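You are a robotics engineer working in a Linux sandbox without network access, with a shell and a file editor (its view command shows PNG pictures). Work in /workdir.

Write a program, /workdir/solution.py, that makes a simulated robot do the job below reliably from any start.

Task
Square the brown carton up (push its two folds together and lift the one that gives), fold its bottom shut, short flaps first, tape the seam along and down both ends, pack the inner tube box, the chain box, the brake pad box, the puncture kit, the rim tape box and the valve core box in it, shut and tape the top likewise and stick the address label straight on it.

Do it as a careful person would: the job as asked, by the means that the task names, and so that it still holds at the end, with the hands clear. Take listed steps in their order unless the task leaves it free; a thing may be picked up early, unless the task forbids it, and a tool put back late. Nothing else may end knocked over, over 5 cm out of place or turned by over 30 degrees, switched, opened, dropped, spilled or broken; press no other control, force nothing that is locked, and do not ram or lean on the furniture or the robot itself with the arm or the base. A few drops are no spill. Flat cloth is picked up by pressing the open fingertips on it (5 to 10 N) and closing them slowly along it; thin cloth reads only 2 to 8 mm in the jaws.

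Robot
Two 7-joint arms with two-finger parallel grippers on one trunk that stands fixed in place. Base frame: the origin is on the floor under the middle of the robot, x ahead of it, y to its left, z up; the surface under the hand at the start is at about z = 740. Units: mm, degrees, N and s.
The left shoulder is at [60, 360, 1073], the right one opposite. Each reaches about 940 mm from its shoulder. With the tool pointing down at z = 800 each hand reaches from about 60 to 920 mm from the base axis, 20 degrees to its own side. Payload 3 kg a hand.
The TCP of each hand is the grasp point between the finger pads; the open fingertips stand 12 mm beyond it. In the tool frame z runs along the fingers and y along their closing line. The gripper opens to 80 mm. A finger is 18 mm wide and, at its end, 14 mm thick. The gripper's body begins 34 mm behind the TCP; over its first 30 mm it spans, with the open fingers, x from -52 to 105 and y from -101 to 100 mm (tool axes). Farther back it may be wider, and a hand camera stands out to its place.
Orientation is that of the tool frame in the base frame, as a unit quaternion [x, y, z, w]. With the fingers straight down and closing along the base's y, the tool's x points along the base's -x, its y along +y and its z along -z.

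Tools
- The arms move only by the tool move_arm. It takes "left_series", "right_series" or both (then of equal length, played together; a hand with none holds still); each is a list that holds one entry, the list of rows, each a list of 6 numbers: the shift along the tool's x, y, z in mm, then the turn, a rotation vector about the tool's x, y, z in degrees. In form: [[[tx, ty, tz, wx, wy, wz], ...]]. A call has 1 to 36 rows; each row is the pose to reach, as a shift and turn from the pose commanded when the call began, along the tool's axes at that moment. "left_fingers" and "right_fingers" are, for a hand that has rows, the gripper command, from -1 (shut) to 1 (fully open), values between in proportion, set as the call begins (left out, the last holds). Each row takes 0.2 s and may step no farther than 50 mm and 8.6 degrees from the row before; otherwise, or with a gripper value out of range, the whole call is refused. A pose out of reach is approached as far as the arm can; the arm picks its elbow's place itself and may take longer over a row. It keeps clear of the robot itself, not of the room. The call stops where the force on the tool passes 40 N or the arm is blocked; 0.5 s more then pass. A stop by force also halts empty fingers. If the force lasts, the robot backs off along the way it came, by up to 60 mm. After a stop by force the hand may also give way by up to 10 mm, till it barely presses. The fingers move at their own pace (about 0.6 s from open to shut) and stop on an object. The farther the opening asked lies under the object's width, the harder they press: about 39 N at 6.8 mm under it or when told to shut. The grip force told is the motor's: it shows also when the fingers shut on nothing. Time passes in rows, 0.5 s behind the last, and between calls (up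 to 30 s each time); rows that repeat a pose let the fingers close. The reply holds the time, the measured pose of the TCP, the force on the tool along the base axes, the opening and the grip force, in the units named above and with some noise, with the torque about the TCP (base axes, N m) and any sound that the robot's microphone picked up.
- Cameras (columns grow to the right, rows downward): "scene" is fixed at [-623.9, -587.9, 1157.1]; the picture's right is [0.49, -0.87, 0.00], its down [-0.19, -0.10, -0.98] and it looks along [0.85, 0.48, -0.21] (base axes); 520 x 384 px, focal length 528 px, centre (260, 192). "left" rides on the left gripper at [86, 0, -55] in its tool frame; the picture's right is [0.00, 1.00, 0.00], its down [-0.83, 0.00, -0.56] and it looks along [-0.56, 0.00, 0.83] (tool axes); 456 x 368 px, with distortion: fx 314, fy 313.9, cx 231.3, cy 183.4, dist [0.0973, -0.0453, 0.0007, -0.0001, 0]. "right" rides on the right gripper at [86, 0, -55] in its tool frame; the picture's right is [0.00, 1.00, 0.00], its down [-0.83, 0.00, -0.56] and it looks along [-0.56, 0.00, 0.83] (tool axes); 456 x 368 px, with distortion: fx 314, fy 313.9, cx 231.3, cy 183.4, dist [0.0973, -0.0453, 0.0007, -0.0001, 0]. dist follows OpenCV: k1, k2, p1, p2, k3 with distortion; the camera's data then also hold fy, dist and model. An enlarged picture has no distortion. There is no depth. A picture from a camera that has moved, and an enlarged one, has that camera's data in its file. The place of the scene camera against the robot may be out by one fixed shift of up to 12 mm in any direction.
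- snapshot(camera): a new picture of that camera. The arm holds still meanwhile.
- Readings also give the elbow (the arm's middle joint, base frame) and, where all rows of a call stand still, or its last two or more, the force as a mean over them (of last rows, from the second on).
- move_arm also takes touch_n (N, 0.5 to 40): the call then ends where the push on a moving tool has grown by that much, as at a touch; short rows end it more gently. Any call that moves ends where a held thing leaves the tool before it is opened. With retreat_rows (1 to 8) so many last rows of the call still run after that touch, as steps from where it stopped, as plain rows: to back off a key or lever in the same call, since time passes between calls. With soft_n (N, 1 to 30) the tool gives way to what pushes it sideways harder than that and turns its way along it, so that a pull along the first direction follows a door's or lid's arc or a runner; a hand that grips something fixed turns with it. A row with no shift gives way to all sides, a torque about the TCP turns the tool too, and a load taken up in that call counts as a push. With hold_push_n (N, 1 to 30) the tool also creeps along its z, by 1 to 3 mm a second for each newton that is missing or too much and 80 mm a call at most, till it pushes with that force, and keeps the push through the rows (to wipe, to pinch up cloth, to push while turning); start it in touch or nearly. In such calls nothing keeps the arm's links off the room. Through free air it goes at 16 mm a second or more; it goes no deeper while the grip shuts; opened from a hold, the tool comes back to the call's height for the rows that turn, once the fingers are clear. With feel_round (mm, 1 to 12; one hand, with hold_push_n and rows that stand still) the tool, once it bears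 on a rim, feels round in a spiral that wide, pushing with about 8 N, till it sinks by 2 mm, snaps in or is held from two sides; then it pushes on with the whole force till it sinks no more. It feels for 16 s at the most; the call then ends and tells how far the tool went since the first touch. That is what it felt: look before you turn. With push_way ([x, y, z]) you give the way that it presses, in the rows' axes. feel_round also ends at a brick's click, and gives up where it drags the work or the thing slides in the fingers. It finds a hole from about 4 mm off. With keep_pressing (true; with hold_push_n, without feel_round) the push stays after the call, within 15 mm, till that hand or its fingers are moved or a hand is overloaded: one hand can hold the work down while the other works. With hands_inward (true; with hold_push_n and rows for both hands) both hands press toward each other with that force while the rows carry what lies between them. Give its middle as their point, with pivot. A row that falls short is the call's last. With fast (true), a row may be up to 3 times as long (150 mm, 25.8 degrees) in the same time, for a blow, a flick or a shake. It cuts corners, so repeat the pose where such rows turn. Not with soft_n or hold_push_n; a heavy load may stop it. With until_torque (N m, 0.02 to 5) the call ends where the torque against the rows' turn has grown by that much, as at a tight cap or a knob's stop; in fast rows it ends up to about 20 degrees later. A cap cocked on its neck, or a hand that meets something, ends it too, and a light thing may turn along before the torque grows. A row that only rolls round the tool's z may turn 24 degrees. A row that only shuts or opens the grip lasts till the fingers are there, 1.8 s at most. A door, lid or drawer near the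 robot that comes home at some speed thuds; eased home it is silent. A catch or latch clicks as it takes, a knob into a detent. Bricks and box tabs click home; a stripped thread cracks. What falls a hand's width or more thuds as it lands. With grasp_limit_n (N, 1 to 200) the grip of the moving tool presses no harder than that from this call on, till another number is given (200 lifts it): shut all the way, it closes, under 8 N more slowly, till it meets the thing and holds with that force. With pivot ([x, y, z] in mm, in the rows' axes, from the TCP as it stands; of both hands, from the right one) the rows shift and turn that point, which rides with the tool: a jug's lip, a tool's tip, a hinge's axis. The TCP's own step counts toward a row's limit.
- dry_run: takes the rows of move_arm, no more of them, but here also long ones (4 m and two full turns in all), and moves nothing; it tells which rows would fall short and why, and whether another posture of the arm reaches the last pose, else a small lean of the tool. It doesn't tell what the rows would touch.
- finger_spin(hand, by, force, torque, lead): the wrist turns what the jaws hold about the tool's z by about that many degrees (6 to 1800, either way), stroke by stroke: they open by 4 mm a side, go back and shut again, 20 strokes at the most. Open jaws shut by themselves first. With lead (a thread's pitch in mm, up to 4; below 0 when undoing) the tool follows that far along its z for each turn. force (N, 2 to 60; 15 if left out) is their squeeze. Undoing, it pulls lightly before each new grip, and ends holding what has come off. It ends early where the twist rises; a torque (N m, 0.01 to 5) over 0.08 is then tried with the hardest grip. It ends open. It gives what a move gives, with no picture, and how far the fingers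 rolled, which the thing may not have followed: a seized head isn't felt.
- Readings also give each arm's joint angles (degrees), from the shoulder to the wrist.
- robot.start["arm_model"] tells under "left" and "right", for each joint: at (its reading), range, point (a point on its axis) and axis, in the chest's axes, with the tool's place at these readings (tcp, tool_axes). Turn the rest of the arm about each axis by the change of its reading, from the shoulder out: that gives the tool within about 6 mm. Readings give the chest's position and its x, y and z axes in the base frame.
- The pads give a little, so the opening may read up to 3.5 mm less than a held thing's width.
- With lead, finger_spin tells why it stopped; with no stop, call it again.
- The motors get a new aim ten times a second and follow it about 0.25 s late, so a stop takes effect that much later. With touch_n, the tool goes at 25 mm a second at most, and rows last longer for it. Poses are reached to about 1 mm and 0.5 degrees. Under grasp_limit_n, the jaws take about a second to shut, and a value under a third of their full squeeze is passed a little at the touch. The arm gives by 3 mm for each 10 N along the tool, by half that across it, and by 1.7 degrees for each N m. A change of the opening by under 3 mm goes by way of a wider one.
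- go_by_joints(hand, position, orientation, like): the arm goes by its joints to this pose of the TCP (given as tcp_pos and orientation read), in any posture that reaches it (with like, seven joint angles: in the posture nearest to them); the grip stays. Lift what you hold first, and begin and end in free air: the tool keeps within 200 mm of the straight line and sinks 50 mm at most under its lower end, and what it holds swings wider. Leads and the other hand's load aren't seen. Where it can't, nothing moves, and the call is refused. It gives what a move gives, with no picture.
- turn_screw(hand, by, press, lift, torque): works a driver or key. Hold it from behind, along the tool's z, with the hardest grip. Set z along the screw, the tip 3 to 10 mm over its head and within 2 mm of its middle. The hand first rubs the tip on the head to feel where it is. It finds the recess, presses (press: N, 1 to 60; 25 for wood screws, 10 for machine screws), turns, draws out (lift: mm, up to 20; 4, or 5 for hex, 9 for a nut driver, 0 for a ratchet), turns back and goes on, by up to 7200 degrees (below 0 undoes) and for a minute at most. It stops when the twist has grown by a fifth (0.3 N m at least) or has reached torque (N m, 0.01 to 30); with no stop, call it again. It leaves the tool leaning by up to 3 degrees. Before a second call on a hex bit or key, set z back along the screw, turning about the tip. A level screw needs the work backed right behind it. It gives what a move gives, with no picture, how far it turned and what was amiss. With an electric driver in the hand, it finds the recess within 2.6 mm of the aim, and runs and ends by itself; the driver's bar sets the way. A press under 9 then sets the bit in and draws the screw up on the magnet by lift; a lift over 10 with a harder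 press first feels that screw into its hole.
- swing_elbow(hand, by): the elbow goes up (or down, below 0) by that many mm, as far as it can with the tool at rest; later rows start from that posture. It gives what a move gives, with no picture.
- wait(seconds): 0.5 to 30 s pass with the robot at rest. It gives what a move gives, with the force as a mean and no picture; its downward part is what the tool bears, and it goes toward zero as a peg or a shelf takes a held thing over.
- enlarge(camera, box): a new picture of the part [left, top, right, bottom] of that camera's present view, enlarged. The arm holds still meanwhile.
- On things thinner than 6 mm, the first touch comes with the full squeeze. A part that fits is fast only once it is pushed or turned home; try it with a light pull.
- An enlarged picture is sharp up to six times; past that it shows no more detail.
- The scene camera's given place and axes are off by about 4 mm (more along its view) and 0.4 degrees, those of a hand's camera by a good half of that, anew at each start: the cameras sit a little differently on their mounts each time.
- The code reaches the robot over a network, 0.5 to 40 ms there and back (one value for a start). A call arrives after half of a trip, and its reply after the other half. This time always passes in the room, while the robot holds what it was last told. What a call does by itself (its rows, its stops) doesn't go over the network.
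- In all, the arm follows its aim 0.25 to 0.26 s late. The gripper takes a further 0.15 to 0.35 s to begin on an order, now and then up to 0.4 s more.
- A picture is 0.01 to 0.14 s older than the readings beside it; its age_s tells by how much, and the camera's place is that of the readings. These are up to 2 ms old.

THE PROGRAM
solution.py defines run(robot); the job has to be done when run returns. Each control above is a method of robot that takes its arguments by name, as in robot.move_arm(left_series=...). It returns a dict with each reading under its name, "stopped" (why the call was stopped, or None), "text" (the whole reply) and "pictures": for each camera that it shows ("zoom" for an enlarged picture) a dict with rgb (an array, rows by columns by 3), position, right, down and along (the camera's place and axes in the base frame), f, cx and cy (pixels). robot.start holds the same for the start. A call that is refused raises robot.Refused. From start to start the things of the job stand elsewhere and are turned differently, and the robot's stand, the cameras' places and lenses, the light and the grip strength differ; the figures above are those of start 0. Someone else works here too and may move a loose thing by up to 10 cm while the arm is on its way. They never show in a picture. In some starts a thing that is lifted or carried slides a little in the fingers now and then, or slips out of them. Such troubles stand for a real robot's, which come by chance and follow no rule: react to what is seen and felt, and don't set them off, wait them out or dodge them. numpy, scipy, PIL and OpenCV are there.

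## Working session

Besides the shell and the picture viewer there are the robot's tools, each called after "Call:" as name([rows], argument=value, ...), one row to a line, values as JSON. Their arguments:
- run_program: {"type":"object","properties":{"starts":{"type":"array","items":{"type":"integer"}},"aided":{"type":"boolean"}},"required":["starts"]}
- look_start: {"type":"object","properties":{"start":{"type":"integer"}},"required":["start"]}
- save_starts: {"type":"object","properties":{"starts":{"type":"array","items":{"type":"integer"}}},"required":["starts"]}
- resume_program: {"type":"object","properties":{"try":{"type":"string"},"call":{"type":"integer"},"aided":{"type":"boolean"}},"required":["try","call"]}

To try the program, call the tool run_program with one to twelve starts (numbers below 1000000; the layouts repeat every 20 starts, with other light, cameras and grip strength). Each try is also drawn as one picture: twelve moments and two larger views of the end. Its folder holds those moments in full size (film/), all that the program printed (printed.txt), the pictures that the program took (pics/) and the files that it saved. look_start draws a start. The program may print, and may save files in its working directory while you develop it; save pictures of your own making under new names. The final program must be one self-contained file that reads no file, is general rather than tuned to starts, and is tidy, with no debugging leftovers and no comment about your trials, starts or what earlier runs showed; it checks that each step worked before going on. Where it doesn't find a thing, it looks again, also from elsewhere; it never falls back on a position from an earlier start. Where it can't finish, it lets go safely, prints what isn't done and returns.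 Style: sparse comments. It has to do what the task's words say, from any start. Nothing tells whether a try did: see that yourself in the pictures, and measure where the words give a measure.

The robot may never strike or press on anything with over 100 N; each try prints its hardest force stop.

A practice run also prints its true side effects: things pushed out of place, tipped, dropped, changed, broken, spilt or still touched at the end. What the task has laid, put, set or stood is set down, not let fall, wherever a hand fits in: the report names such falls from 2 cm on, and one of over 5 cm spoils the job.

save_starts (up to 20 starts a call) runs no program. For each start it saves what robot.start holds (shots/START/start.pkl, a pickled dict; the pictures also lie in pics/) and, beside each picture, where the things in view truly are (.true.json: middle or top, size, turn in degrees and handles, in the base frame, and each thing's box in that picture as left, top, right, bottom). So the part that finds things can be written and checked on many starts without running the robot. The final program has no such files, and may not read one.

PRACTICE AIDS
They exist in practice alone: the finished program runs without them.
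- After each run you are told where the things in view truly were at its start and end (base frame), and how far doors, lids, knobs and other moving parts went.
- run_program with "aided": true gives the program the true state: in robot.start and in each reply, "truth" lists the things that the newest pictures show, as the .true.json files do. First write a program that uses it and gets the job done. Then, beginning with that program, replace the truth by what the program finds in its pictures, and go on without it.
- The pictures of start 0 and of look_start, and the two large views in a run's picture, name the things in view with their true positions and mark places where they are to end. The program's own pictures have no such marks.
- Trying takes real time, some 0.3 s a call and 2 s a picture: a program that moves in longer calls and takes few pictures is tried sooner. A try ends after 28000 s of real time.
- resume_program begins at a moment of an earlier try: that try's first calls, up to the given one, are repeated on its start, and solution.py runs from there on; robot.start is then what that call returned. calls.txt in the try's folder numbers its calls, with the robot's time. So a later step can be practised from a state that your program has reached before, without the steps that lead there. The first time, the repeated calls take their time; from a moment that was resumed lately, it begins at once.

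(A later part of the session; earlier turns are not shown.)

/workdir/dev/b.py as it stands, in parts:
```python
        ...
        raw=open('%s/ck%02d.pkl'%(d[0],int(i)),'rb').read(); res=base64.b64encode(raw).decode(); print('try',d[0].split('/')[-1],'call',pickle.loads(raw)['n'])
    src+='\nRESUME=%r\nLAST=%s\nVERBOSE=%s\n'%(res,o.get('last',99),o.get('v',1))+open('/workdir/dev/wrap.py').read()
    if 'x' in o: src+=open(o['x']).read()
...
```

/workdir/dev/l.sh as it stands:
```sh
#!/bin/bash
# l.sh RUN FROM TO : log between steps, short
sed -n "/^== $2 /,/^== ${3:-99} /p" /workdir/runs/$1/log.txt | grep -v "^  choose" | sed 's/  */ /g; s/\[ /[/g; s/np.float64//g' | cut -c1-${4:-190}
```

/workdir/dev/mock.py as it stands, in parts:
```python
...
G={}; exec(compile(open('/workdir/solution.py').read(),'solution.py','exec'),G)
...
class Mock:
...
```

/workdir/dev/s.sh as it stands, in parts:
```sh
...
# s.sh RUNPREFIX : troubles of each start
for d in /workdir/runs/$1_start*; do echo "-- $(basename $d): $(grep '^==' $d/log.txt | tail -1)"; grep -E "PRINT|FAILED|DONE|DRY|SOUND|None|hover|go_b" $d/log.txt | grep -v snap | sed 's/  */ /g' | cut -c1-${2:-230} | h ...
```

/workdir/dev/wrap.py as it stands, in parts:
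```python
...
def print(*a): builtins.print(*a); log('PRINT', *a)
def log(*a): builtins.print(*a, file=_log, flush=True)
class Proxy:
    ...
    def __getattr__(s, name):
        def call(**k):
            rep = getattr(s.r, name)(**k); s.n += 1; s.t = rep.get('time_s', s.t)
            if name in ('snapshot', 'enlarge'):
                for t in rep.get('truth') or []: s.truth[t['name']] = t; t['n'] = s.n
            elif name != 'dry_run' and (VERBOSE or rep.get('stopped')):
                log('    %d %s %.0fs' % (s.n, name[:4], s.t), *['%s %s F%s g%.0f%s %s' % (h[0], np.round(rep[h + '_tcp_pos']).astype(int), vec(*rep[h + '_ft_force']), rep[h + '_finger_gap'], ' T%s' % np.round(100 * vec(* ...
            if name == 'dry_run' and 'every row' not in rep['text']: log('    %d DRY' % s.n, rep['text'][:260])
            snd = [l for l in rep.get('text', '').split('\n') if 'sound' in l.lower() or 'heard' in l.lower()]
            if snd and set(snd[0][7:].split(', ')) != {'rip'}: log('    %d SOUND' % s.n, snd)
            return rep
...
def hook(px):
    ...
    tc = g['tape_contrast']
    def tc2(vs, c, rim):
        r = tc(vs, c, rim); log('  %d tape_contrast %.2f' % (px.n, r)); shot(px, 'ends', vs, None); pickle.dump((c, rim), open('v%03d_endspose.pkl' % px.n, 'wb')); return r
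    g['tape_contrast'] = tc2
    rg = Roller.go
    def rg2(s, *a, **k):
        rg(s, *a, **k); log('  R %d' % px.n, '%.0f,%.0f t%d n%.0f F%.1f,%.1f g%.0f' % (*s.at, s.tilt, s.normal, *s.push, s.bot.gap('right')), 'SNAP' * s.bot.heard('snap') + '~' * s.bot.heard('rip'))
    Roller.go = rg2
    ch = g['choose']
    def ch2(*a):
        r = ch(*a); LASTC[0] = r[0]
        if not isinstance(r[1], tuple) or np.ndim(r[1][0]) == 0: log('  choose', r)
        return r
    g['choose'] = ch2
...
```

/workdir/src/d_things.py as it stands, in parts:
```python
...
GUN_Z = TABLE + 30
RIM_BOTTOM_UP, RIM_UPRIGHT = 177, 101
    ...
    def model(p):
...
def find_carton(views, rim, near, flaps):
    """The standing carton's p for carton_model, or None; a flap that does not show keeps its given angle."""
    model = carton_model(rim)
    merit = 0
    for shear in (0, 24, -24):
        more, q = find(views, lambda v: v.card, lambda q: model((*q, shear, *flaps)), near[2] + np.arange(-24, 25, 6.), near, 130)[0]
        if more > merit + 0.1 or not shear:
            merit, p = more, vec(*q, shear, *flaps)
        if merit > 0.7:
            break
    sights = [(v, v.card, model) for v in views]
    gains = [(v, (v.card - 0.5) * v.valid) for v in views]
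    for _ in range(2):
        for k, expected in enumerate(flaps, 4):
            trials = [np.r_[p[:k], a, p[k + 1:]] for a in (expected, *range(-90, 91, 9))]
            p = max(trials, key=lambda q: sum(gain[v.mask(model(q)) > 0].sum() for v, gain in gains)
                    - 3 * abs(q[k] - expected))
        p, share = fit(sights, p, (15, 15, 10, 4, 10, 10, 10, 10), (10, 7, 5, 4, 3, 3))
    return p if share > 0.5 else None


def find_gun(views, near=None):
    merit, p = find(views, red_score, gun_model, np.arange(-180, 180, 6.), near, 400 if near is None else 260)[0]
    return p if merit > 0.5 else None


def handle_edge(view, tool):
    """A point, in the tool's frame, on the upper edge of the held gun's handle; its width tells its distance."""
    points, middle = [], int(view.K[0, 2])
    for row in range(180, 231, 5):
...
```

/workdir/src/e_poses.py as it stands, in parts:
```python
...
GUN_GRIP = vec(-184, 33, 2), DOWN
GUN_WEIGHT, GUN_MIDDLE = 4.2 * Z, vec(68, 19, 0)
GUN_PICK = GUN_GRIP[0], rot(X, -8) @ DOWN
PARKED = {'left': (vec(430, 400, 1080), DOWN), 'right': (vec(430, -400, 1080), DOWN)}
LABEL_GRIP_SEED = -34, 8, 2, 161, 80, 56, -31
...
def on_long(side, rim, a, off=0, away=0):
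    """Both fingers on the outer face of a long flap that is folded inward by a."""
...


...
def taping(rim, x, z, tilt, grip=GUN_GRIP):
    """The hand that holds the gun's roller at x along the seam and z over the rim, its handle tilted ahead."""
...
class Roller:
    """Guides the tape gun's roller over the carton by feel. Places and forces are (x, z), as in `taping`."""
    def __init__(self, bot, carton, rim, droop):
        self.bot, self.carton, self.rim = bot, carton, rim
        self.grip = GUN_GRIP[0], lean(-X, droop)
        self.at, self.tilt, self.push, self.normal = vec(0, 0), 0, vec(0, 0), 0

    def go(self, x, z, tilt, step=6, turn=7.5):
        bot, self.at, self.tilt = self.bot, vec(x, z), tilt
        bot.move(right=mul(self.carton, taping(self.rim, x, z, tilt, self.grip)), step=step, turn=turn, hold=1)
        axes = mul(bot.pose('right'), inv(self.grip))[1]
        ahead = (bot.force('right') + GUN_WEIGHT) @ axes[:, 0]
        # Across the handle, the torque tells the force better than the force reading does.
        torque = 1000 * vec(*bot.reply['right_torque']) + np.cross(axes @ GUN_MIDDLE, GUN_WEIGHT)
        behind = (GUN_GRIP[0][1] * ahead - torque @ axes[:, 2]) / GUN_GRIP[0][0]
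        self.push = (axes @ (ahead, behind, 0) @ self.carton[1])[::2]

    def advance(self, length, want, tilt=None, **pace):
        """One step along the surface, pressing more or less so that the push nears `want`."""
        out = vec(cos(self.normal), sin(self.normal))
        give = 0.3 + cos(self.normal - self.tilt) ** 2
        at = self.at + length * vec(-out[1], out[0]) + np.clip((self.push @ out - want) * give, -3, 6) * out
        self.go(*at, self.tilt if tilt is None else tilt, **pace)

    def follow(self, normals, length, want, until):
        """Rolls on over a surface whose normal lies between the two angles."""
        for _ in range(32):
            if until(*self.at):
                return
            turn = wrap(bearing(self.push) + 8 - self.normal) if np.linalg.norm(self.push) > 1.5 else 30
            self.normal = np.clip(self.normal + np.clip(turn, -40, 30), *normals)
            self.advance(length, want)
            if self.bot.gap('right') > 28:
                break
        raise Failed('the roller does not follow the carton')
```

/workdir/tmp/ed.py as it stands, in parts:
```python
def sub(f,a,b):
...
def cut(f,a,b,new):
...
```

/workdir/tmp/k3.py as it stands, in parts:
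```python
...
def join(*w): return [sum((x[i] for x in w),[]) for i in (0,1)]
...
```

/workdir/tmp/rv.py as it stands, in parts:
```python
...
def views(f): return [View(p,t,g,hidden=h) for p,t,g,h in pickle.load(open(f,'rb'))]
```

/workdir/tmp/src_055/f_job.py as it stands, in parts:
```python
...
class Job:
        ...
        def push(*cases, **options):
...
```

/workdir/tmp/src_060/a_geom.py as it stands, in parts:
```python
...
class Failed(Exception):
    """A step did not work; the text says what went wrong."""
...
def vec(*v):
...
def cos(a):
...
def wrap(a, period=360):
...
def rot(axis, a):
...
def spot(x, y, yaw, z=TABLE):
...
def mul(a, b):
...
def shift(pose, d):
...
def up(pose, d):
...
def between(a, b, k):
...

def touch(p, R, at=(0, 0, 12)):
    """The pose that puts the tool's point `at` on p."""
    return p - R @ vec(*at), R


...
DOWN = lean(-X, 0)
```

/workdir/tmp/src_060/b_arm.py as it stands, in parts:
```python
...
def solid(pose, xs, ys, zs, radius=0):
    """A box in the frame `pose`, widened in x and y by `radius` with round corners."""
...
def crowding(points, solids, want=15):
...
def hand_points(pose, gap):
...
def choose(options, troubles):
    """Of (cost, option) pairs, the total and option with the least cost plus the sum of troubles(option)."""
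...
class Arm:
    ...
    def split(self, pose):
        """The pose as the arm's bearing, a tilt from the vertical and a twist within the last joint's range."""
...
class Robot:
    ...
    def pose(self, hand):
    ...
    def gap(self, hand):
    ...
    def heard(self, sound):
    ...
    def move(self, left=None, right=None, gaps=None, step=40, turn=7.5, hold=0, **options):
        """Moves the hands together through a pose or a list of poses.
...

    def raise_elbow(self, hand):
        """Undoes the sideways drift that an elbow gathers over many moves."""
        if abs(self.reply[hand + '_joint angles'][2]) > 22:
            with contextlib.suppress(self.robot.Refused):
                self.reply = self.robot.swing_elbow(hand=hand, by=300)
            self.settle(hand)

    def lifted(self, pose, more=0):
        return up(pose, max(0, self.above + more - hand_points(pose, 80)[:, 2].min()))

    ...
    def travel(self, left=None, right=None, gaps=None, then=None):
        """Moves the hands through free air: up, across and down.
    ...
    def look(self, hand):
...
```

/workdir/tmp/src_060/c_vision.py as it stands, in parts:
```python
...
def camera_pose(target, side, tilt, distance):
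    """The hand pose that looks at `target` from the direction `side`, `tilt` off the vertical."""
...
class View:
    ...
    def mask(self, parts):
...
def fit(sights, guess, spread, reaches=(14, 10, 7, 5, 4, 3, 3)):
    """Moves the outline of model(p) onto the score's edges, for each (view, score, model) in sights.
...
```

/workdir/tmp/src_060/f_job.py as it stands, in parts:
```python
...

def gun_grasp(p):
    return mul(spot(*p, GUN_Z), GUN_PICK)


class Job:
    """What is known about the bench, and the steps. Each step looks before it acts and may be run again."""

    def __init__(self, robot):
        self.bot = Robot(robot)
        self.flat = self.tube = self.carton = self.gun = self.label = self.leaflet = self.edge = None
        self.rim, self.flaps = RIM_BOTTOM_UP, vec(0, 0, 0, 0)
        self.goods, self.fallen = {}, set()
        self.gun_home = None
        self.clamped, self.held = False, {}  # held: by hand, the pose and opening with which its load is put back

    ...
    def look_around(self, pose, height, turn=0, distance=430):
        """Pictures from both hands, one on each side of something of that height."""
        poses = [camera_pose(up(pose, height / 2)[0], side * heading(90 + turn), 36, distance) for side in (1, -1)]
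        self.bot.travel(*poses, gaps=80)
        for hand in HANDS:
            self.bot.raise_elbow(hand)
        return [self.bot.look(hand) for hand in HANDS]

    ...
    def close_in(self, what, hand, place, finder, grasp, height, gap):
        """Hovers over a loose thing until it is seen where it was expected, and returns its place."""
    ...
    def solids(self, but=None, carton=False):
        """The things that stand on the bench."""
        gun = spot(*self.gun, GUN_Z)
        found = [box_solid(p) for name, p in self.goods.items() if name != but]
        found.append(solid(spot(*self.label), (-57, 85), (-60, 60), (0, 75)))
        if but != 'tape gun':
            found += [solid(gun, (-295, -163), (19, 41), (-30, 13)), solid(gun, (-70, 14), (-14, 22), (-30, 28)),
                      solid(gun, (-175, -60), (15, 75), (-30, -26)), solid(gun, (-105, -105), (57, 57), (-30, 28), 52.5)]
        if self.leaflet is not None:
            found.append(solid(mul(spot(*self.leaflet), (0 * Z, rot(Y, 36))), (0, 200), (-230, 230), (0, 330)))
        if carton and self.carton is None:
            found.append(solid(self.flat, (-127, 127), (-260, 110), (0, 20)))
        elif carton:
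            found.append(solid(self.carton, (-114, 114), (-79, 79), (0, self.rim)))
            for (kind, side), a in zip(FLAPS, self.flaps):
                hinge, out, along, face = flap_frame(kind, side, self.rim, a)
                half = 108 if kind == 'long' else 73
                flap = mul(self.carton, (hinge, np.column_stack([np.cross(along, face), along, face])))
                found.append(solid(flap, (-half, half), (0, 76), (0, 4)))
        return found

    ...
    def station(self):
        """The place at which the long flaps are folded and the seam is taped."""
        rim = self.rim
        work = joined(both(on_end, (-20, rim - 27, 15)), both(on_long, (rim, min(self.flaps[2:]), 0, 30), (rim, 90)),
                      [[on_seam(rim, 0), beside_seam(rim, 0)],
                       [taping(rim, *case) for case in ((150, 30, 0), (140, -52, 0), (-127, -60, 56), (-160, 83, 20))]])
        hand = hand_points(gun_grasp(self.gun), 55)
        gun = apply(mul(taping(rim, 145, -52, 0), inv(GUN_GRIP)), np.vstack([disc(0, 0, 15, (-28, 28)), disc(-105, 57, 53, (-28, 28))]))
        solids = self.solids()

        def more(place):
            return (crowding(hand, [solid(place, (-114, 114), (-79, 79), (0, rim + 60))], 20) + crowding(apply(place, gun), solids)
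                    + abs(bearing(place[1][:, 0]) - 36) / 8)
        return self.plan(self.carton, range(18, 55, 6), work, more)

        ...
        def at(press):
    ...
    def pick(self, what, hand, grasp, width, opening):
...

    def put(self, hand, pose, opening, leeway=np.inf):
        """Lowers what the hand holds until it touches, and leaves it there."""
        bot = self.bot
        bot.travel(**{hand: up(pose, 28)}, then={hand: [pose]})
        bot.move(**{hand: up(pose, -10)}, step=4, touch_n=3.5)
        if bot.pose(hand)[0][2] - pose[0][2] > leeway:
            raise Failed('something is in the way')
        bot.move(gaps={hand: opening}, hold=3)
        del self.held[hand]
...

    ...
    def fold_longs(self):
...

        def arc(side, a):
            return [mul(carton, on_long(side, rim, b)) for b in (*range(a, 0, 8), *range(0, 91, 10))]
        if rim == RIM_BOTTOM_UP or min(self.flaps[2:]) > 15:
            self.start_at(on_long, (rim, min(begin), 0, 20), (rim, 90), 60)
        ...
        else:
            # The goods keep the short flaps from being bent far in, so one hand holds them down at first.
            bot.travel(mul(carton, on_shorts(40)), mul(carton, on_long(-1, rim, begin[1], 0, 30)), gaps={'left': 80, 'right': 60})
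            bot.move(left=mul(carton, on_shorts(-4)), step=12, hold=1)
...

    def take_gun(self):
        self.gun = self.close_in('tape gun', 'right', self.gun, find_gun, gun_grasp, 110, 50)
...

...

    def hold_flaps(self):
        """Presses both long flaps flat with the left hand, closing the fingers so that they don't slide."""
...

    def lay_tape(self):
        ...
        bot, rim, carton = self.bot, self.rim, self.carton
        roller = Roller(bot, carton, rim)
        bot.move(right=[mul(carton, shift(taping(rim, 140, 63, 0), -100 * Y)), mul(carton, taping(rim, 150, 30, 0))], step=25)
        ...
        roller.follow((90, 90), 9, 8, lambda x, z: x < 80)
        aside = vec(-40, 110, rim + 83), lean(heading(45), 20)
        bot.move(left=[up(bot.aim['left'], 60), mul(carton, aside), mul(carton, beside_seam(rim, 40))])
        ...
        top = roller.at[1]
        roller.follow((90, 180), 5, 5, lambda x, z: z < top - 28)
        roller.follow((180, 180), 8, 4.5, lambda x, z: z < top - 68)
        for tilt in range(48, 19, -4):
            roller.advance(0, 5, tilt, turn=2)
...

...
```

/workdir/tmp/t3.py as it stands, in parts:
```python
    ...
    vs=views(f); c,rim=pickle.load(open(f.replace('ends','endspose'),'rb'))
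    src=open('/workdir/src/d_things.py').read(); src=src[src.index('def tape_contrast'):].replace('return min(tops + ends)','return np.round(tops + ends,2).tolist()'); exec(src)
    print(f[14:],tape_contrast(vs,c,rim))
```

```bash
cd /workdir; grep -h "DRY" runs/05[5-9]*/log.txt runs/06*/log.txt | cut -c1-330 | head -8; grep -h "move.*\[.*,.*\]" runs/061_start[039]/log.txt | python3 -c "
import sys,re
for l in sys.stdin:
    for m in re.finditer(r'([lr]) \[([^\]]*)\] F\[[^\]]*\] g\d+(?: T\[[^\]]*\])? \[([-\d, ]+)\]',l):
        q=[int(x) for x in m.group(3).split(',')]
        if abs(q[2])>45: print(l.split()[0],m.group(1),m.group(2).split(),q)
" | tr -d "'," | tr '\n' ';' | cut -c1-5000; grep "^==" runs/061_start3/log.txt | tr '\n' ' '
```

```text
DRY {'stopped': None, 'text': 'every row is in reach', 'every row is in reach': ''}
DRY {'stopped': None, 'text': 'every row is in reach', 'every row is in reach': ''}
DRY {'stopped': None, 'text': 'every row is in reach', 'every row is in reach': ''}
DRY {'stopped': None, 'text': 'every row is in reach', 'every row is in reach': ''}
DRY {'stopped': None, 'text': 'left hand would fall short: row 1 (row 1: the arm would meet the other arm; short by 31.0 mm and 0.0 degrees; no clear posture reaches the last pose from here; it does with the tool turned by [-11.0, -11.0, 0.0] degrees about the base axes)', 'left hand would fall short': 'row 1 (row 1: the arm wou
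    31 DRY left hand would fall short: row 1, 2, 3 (row 1: joint 6 at its end (1 is at the shoulder); short by 105.0 mm and 0.0 degrees; another posture of the arm reaches the last pose)
    167 DRY left hand would fall short: row 1 (row 1: the arm would meet the other arm; short by 22.0 mm and 0.0 degrees; another posture of the arm reaches the last pose)
27 l [328 250 881] [-12 -28 47 174 39 32 -85];35 l [344 145 879] [-23 -22 67 164 81 33 -110];49 l [465 201 957] [50 29 -55 124 64 112 -89];432 l [374 21 960] [-16 -25 71 155 4 18 53];435 l [302 21 831] [-59 -17 122 158 6 6 59];568 r [477 -45 1105] [125 -39 -74 118 -37 76 -26];577 l [407 280 853] [80 -10 -68 164 76 14 -129];578 l [462 152 863] [133 -22 -106 155 41 -3 -86];579 l [461 152 860] [134 -23 -107 155 41 -4 -86];60 r [505 -69 1144] [88 -10 -53 114 -6 71 -52];67 l [492 128 938] [86 -3 -57 148 52 18 -86];75 r [542 -147 1039] [78 2 -52 122 -6 62 38];189 l [416 91 957] [-14 -20 57 160 -6 11 48];192 l [347 95 830] [-72 -12 118 163 -16 0 61];322 r [503 -69 1103] [123 -38 -76 118 -37 75 -29];330 l [438 254 852] [77 3 -60 157 84 24 -129];331 l [477 156 895] [81 4 -52 149 73 21 -106];343 l [445 241 850] [90 10 -72 155 89 29 -129];344 l [490 128 883] [114 99 -90 147 122 101 -95];24 l [503 38 775] [-21 50 54 128 72 5 -144];31 l [543 45 983] [-18 7 50 133 110 24 -178];500 r [525 -93 1106] [116 -26 -77 117 -25 70 -42];509 l [509 103 864] [-17 20 49 142 50 3 -89];510 l [510 102 860] [-17 21 49 142 50 2 -89];517 r [566 -315 967] [80 6 -74 134 -4 45 5];
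== 0 find the things (call 0, 0s) == 1 square the carton (call 10, 10s) == 2 stand it bottom up (call 30, 51s) == 3 fold the short bottom flaps (call 43, 75s) == 4 move it within reach of the tape gun (call 51, 92s) == 5 fold the long bottom flaps (call 63, 111s) == 6 tape the bottom (call 74, 128s) == 7 turn it upright (call 161, 248s) == 8 open the top flaps (call 188, 300s) == 9 pack the puncture kit (call 202, 325s) == 10 pack the rim tape box (call 216, 350s) == 11 pack the valve core box (call 229, 370s) == 12 pack the brake pad box (call 242, 389s) == 13 pack the inner tube box (call 255, 408s) == 14 pack the chain box (call 286, 451s) == 15 look at the carton (call 299, 470s) == 16 fold the short top flaps (call 303, 474s) == 17 move it within reach of the tape gun (call 312, 494s) == 18 fold the long top flaps (call 325, 515s) 
```

```bash
cd /workdir; python3 - <<'E'
exec(open('/workdir/tmp/ed.py').read())
sub('a_geom.py','''def touch(p, R''','''def eased(a, b, n=12):
    """Poses from a to b that start and end slowly."""
    return [between(a, b, (1 - cos(180 * (k + 1) / n)) / 2) for k in range(n)]


def touch(p, R''')
cut('b_arm.py','    def raise_elbow','    def lifted','''    def unwind(self, hand):
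        """Undoes the twist that an upper arm gathers over many moves."""
        if abs(self.reply[hand + '_joint angles'][2]) > 20:
            with contextlib.suppress(Short):
                self.go(hand, self.aim[hand])

''')
sub('f_job.py','self.bot.raise_elbow(hand)','self.bot.unwind(hand)')
sub('e_poses.py','''GUN_PICK = GUN_GRIP[0], rot(X, -8) @ DOWN
''','')
cut('f_job.py','def gun_grasp(p):','class Job','')
sub('f_job.py','''        found.append(solid(spot(*self.label), (-57, 85), (-60, 60), (0, 75)))
''','''        found.append(feeder_solid(self.label))
''')
sub('f_job.py','''class Job:''','''def feeder_solid(label):
    return solid(spot(*label), (-57, 85), (-60, 60), (0, 75))


class Job:''')
sub('f_job.py','hand = hand_points(gun_grasp(self.gun), 55)','hand = hand_points(self.gun_grasp(self.gun), 55)')
cut('f_job.py','    def take_gun(self):','    def hold_flaps','''    def gun_grasp(self, p):
        """The hand on the gun's handle, rolled so far that its body clears the label feeder."""
        options = [(roll / 4, mul(spot(*p, GUN_Z), (GUN_GRIP[0], rot(X, -roll) @ DOWN))) for roll in (4, 8, 12, 16)]
        return choose(options, lambda pose: [crowding(hand_points(pose, 55), [feeder_solid(self.label)], 6)])[1]

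    def take_gun(self):
        bot = self.bot
        self.gun = self.close_in('tape gun', 'right', self.gun, find_gun, self.gun_grasp, 110, 50)
        if self.gun_home is None:
            self.gun_home = self.gun
        grasp = self.gun_grasp(self.gun)
        self.pick('tape gun', 'right', grasp, 22.5, 50)
        self.gun = self.gun_home
        self.held['right'] = self.gun_grasp(self.gun_home), 55
        self.handle = handle_edge(bot.look('right'), bot.pose('right'))
        # A jerk would make the heavy head droop between the fingers.
        bot.move(right=eased(grasp, up(grasp, 300), 18))

    def droop(self):
        """How far the gun has turned between the fingers since it was picked up."""
        edge = handle_edge(self.bot.look('right'), self.bot.pose('right'))
        return np.clip(np.degrees(np.arctan2(self.handle[2] - edge[2], edge[0])), -10, 22)

    def put_gun_back(self):
        bot = self.bot
        if self.gun_home is None:
            return
        bot.travel(left=camera_pose(up(self.carton, 100)[0], Y, 36, 430))
        if 'right' not in self.held and self.gun is not self.gun_home:
            self.take_gun()
        if 'right' in self.held:
            place, opening = self.held['right']
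            bot.move(right=eased(bot.aim['right'], up(place, 300), 18) + eased(up(place, 300), up(place, 28), 16))
            self.put('right', place, opening, touch_n=6)
        self.gun_home = None

''')
sub('f_job.py','self.gun_home = None\n        self.clamped','self.gun_home = self.handle = None\n        self.clamped')
sub('f_job.py','def put(self, hand, pose, opening, leeway=np.inf):','def put(self, hand, pose, opening, leeway=np.inf, touch_n=3.5):')
sub('f_job.py','step=4, touch_n=3.5)','step=4, touch_n=touch_n)')
cut('f_job.py','        roller = Roller(bot','        aside = vec','''        bot.move(right=eased(bot.aim['right'], mul(carton, shift(taping(rim, 140, 63, 0), -100 * Y)), 20))
        roller = Roller(bot, carton, rim, self.droop())
        roller.go(150, 30, 0, step=25)
        roller.go(142, -43, 0, step=25)
        roller.go(131, -43, 0)
        # The tape sticks from about 4 N on, and little more than that turns the handle in the fingers.
        roller.follow((0, 0), 0, 5, lambda x, z: roller.push[0] > 3.9)
        roller.follow((0, 0), 9, 4.5, lambda x, z: z > -9)
        roller.follow((0, 90), 4, 4.5, lambda x, z: x < 102)
        roller.follow((90, 90), 9, 8, lambda x, z: x < 80)
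        if not roller.feeds:
            raise Failed('the tape does not stick')
''')
sub('f_job.py','''        roller.follow((90, 180), 5, 5, lambda x, z: z < top - 28)
        roller.follow((180, 180), 8, 4.5, lambda x, z: z < top - 68)
''','''        roller.follow((90, 180), 5, 5, lambda x, z: z < top - 6)
        # The gun's head would hook on the rim of the wall, so it passes that with a gap.
        wall = roller.at[0]
        for x, z in ((wall - 10, top - 12), (wall - 10, top - 32), (wall - 1, top - 32)):
            roller.go(x, z, 56, step=8)
        roller.normal = 180
        roller.follow((180, 180), 0, 6, lambda x, z: roller.push[0] < -4.6)
        roller.follow((180, 180), 8, 5.5, lambda x, z: z < top - 68)
''')
sub('e_poses.py','''self.at, self.tilt, self.push, self.normal = vec(0, 0), 0, vec(0, 0), 0
''','''self.at, self.tilt, self.push, self.normal, self.feeds = vec(0, 0), 0, vec(0, 0), 0, False
''')
sub('e_poses.py','''        axes = mul(bot.pose('right')''','''        self.feeds |= bot.heard('rip')
        axes = mul(bot.pose('right')''')
sub('e_poses.py','''        self.go(*at, self.tilt if tilt is None else tilt, **pace)
''','''        self.go(*at, self.tilt if tilt is None else tilt, **pace)
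        if self.bot.gap('right') > 27:
            raise Failed('the roller is caught')
''')
sub('e_poses.py','''            if self.bot.gap('right') > 28:
                break
''','')
sub('e_poses.py','for _ in range(32):','for _ in range(20):')
sub('f_job.py','''        if rim == RIM_BOTTOM_UP or min(self.flaps[2:]) > 15:''','''        if self.flaps[2] > -35 or self.flaps[3] > 15:''')
sub('f_job.py','''mul(carton, on_long(-1, rim, begin[1], 0, 30)), gaps={'left': 80, 'right': 60})''','''mul(carton, on_long(-1, rim, begin[1], 0, 30)), gaps={'left': 80, 'right': 60},
                       then={'left': arc(1, begin[0])[::4], 'right': arc(-1, begin[0])[::4]})''')
cut('d_things.py','    sights = [(v, v.card, model) for v in views]\n    gains','def find_gun','''    sights = [(v, v.card, model) for v in views]
    gains = [(v, (v.card - 0.5) * v.valid) for v in views]

    def cover(q):
        return sum(gain[v.mask(model(q)) > 0].sum() for v, gain in gains)

    def refine(q):
        for _ in range(2):
            for k, expected in enumerate(flaps, 4):
                trials = [np.r_[q[:k], a, q[k + 1:]] for a in (expected, *range(-90, 91, 9))]
                q = max(trials, key=lambda trial: cover(trial) - 3 * abs(trial[k] - expected))
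            q, share = fit(sights, q, (15, 15, 10, 4, 10, 10, 10, 10), (10, 7, 5, 4, 3, 3))
        return q, share
    guesses = [p] if np.linalg.norm(p[:2] - near[:2]) < 8 else [p, vec(*near, 0, *flaps)]
    p, share = max(map(refine, guesses), key=lambda pair: cover(pair[0]))
    return p if share > 0.5 else None


''')
s=open('/workdir/dev/wrap.py').read()
s=s.replace("            snd = [l","""            if name == 'move_arm' and not rep.get('stopped'):
                t = [l for l in rep['text'].split('\\n') if 'short' in l or 'reach' in l]
                if t: log('    %d TEXT' % s.n, ' '.join(t)[:300])
            snd = [l""")
s=s.replace("    ch = g['choose']","""    dr = Job.droop
    def dr2(s):
        r = dr(s); t = px.truth.get('red tape gun'); log('  G droop %.1f' % r, t and t['tilt'], 'grip', s.bot.reply['right_grasp_force'], s.handle); return r
    Job.droop = dr2
    ch = g['choose']""")
open('/workdir/dev/wrap.py','w').write(s)
E
sed -i 's/PRINT|FAILED|DONE|DRY|SOUND|None|hover|go_b/PRINT|FAILED|DONE|DRY|SOUND|None|TEXT|  G /' dev/s.sh
cat dev/mock_more.py; cat > tmp/c1.py <<'E'
exec(open('/workdir/tmp/ck.py').read())
import time
vs=views('/workdir/runs/061_start3/v338_carton.pkl'); t=time.time()
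print(find_carton(vs,101,vec(502,94.8,22.9),vec(66.6,69.1,-62.6,-56.1)),time.time()-t)
E
python3 dev/b.py; python3 tmp/c1.py
```

```text
Mock.dry_run=lambda s,**k:{'text':'every row is in reach','stopped':None}
G['find_box']=lambda v,n,free,*a,**k:(free(vec(*T[n]['centre'][:2],0)),vec(*T[n]['centre'][:2],T[n]['yaw'],*G['GOODS'][n][0]))[1]
G['find_label']=lambda v,near=None,z=815:vec(*l['centre'][:2],l['yaw']+90) if z==815 else vec(*near)
G['fit']=lambda s,p,*a:(p,1)
Mock.enlarge=lambda s,camera,box:{'pictures':{'zoom':s.start['pictures'][camera]},'text':'','stopped':None}

Mock.swing_elbow=lambda s,**k:s.rep()
G['tape_contrast']=lambda *a:0.5
def _rep(s,old=Mock.rep):
    r=old(s); fr=sys._getframe(); r['right_torque']=[0,0,0]
    while fr:
        if fr.f_code.co_name=='go' and 'x' in fr.f_locals and 'tilt' in fr.f_locals:
            ro=fr.f_locals['self']; p=ro.at; t=ro.tilt; a=vec(G['sin'](t),-G['cos'](t)); b=vec(G['cos'](t),G['sin'](t))
            p=p+SLIDE*a-vec(OFF,0); C=0.33*np.outer(a,a)+1.5*np.outer(b,b); F=np.zeros(2)
            for _ in range(200):
                q=p+C@F; best=None
                for hx,top in ((113.5,-0.5),(108,3.5)):
                    d=q-vec(np.clip(q[0],-hx,hx),min(q[1],top)); L=np.linalg.norm(d)
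                    if best is None or L<best[0]: best=L,d/max(L,1e-6)
                L,n=best; f=max(0,np.linalg.norm(F)+0.3*(12-L)); F=0.7*F+0.3*f*n
            if np.linalg.norm(F)>0.5: F=F-1.0*vec(-n[1],n[0])
            F3=ro.carton[1]@vec(F[0],0,F[1]); hand=np.array(r['right_tcp_pos']),Rot.from_quat(r['right_orientation']).as_matrix(); gun=G['mul'](hand,G['inv'](G['GUN_GRIP']))
            r['right_torque']=list((np.cross(gun[0]+SLIDE*gun[1][:,0]-hand[0],F3)-np.cross(gun[1]@G['GUN_MIDDLE'],G['GUN_WEIGHT']))/1000+np.random.randn(3)*0.03)
            r['right_ft_force']=list(F3-G['GUN_WEIGHT']+np.random.randn(3)*0.6)
        fr=fr.f_back
    return r
SLIDE=float(os.environ.get('SLIDE',0)); OFF=float(os.environ.get('OFF',0))
Mock.rep=_rep
[502.8  95.9  23.2  -0.5  68.8  68.4   7.7  38.5] 1.8351025581359863
```

```bash
cd /workdir; dev/l.sh 061_start0 9 10 170 | sed -n '7,40p' | cut -c1-150; ls runs/061_start0/v4[5-9]*png; dev/l.sh 061_start3 13 14 170 | sed -n '7,26p' | cut -c1-130
```

```text
 451 move 662s l [542 451 762] F[0.2 0.4 0.7] g56 
 452 move 665s l [541 452 762] F[0.7 -0.4 -0.1] g39 
 453 move 667s l [531 403 961] F[-0.6 -0.7 0.4] g0 [30, -2, -36, 137, 2, 49, -144] r [429 -400 1079] F[-0.3 -1.2 0.4] g80 [-17, -32, 10, 148, 6, 64, -
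PRINT pack the puncture kit: stopped in row 9 (left hand): the held thing left the tool; the commanded pose is now the measured one
 454 move 668s r [430 -399 1098] F[0. 1. 0.] g80 
 455 move 668s l [534 405 984] F[0.6 0.8 -0.7] g0 
 456 move 672s l [431 181 1108] F[0.6 0. -0.4] g79 [32, -26, -6, 140, -1, 65, -63] r [432 -148 1107] F[-0.1 0.2 0. ] g80 [14, -24, 13, 137, 8, 65, -67
 458 find_carton [431.6 15.7 89.8 0. -66.9 -73.9 -60.8 -56.7] err [1.5 -0.3] 0.8 | C[508.0, 17.0, 792.0] y-91.0 t90 btf=-62.8 ftf=-59.7 ltf=-62.9 lw=8
 459 move 677s r [429 -400 1080] F[-0.2 0.5 0.3] g80 [-16, -32, 9, 148, 5, 64, -10] 
 460 move 680s l [554 413 958] F[0.8 -1.1 0.3] g56 [27, 3, -34, 133, 4, 49, -162] 
 462 move 681s l [553 413 912] F[0.5 0.3 0.3] g56 
 463 find_box puncture kit None 0.4s
 465 move 683s l [554 416 1060] F[-0.3 -1.1 -0.1] g80 
 466 find_box puncture kit [497.9 576.7 122.8 75. 40. 22. ] err [-0.1 0.7] -0.2 0.3s
 467 move 687s l [484 597 959] F[0. 0.1 0. ] g56 [10, -2, -40, 139, 4, 43, -90] 
 469 move 688s l [485 597 913] F[0.1 0.2 -0.1] g56 
 470 find_box puncture kit [497.2 574.3 122.3 75. 40. 22. ] err [-0.8 -1.7] -0.7 0.5s
 471 move 690s l [484 594 807] F[0. 0.1 -0.9] g56 
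 472 move 691s l [482 594 761] F[0. -0.8 0.3] g56 
 473 move 693s l [482 594 761] F[0.3 0.6 -0.1] g40 
 474 move 698s l [441 -30 973] F[-0.4 -0.1 -0.2] g40 [43, 5, -1, 130, 28, 43, 20] 
 476 move 701s l [442 -32 816] F[-0.1 0.1 0.1] g40 
 477 move 703s l [440 -31 790] F[0.1 0.6 -0.8] g40 [42, 28, 4, 128, 45, 24, 1] r [429 -400 1081] F[-0.3 0. 0. ] g80 [-16, -32, 9, 148, 5, 64, -10] sto
 478 move 705s l [441 -31 790] F[0.1 0.1 -0.6] g48 
 479 move 706s l [440 -30 900] F[0.9 -0.5 -0.2] g48 
== 10 pack the rim tape box (call 479, 706s)
runs/061_start0/v458_carton.png
runs/061_start0/v463_box.png
runs/061_start0/v466_box.png
runs/061_start0/v470_box.png
runs/061_start0/v483_box.png
runs/061_start0/v496_box.png
 262 move 418s l [486 367 782] F[0.1 -0.3 0.5] g52 
 263 move 420s l [485 292 967] F[0.2 -2.6 0.4] g0 [22, -8, -17, 144, 12, 52, -1] r [431 -401 1080] F[-0.5 -2.8 -0.3] g80 [3, -32, 
PRINT pack the inner tube box: stopped in row 7 (left hand): the held thing left the tool; the commanded pose is now the measured 
 264 move 420s r [431 -397 1099] F[0.6 -0.1 0.4] g80 
 265 move 421s l [486 301 985] F[-0.2 -1.1 -0.1] g0 
 266 move 425s l [475 254 1107] F[0.6 0.1 0.1] g80 [34, -24, -18, 137, -6, 65, -70] r [474 -75 1109] F[-0.5 -0.4 0.5] g80 [32, -10
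 268 find_carton [471.8 89. 88.6 -0.7 -60.4 -70.7 -58.9 -57.1] err [0.9 -0.5] 0.6 | C[548.0, 88.0, 792.0] y-92.0 t90 btf=-63.9 bw=
 269 move 429s r [429 -403 1079] F[0.3 -0.1 0.9] g80 [1, -32, -7, 149, -4, 63, -3] 
 270 move 433s l [487 298 971] F[0. -0.9 0.5] g66 [22, -9, -19, 143, 16, 52, -5] 
 272 move 434s l [487 298 932] F[-0.1 0.1 -0.8] g66 
 273 find_box inner tube box [489.2 356.5 1.4 115. 50. 42. ] err [2.2 1.5] 0.4 0.4s
 274 move 435s l [491 364 969] F[0. -0.1 0. ] g66 
 276 move 436s l [491 362 930] F[-0.5 -0.5 0.2] g66 
 277 find_box inner tube box [489.6 356.1 1.3 115. 50. 42. ] err [2.6 1.1] 0.3 0.3s
 278 move 438s l [494 363 825] F[-0.2 0. 0.6] g66 
 279 move 439s l [490 361 780] F[-0.1 1.3 -0.1] g66 
 280 move 441s l [491 360 781] F[1.4 -0.2 -0.6] g52 
 281 move 444s l [475 92 960] F[-0.1 -0.8 -2.7] g51 [34, 3, -3, 131, 5, 53, 26] 
 283 move 446s l [475 94 818] F[0.6 0.1 -1.5] g51 
 284 move 448s l [472 93 790] F[0.4 -1.5 -1.6] g51 [35, 24, -3, 133, 10, 30, 22] r [429 -402 1079] F[0. -0.9 -0.1] g80 [1, -32, -7
```

```bash
cd /workdir; cat >> dev/mock_more.py <<'E'
G['handle_edge']=lambda *a:vec(50,0,-9)
def _rep2(s,old=Mock.rep):
    r=old(s); r['text']='heard: rip'; return r
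Mock.rep=_rep2
E
python3 dev/b.py; python3 dev/mock.py 3; grep -E "^  R|PRINT" /tmp/mock/last.txt | awk '{printf "%s %s|",$3,$6}' | cut -c1-900
```

```text
DONE 435 0.0
end 
calls 348 rows 2360 pics 62
150,30 F-0.1,-0.7|142,-43 F0.1,0.2|131,-43 F0.0,1.0|128,-43 F-0.4,0.5|125,-43 F0.6,0.4|122,-43 F2.3,-0.8|119,-43 F4.3,-1.8|119,-34 F4.6,-1.4|119,-25 F4.3,-1.1|119,-16 F4.7,-0.2|119,-7 F4.3,-1.0|119,-3 F4.4,-0.7|118,1 F4.8,-0.3|118,5 F3.9,1.0|116,8 F3.1,3.7|113,11 F2.7,1.6|110,13 F2.4,3.7|106,15 F0.9,0.8|102,14 F1.1,4.9|98,14 F0.6,3.1|89,13 F1.1,8.3|80,13 F0.6,6.6|71,13 F0.9,8.0|40,13 F0.7,9.0|0,13 F0.8,7.5|-35,13 F1.1,4.9|-65,11 F1.6,4.6|-90,9 F0.8,6.4|-95,9 F0.2,6.4|-100,10 F0.6,5.7|-105,10 F0.5,4.9|-110,10 F0.8,5.4|-115,10 F-2.6,5.5|-120,8 F-0.8,3.0|-124,5 F-0.1,-0.3|-126,0 F1.1,-0.7|-136,-3 F-0.1,-0.2|-136,-23 F-0.0,-0.2|-127,-23 F0.3,-0.1|-124,-23 F-2.3,1.1|-121,-23 F-5.6,1.2|-121,-31 F-4.5,-0.6|-121,-39 F-7.3,1.6|-122,-47 F-4.7,0.7|-122,-55 F-5.7,1.1|-122,-63 F-5.6,0.9|-122,-63 F-4.0,1.1|-121,-63 F-3.3,-0.6|-120,-63 F-5.0,0.4|-120,-63 F-5.5,2.1|-120,-63 F-4.4,1.4|-120,-63 F-4.7,0.7|
```

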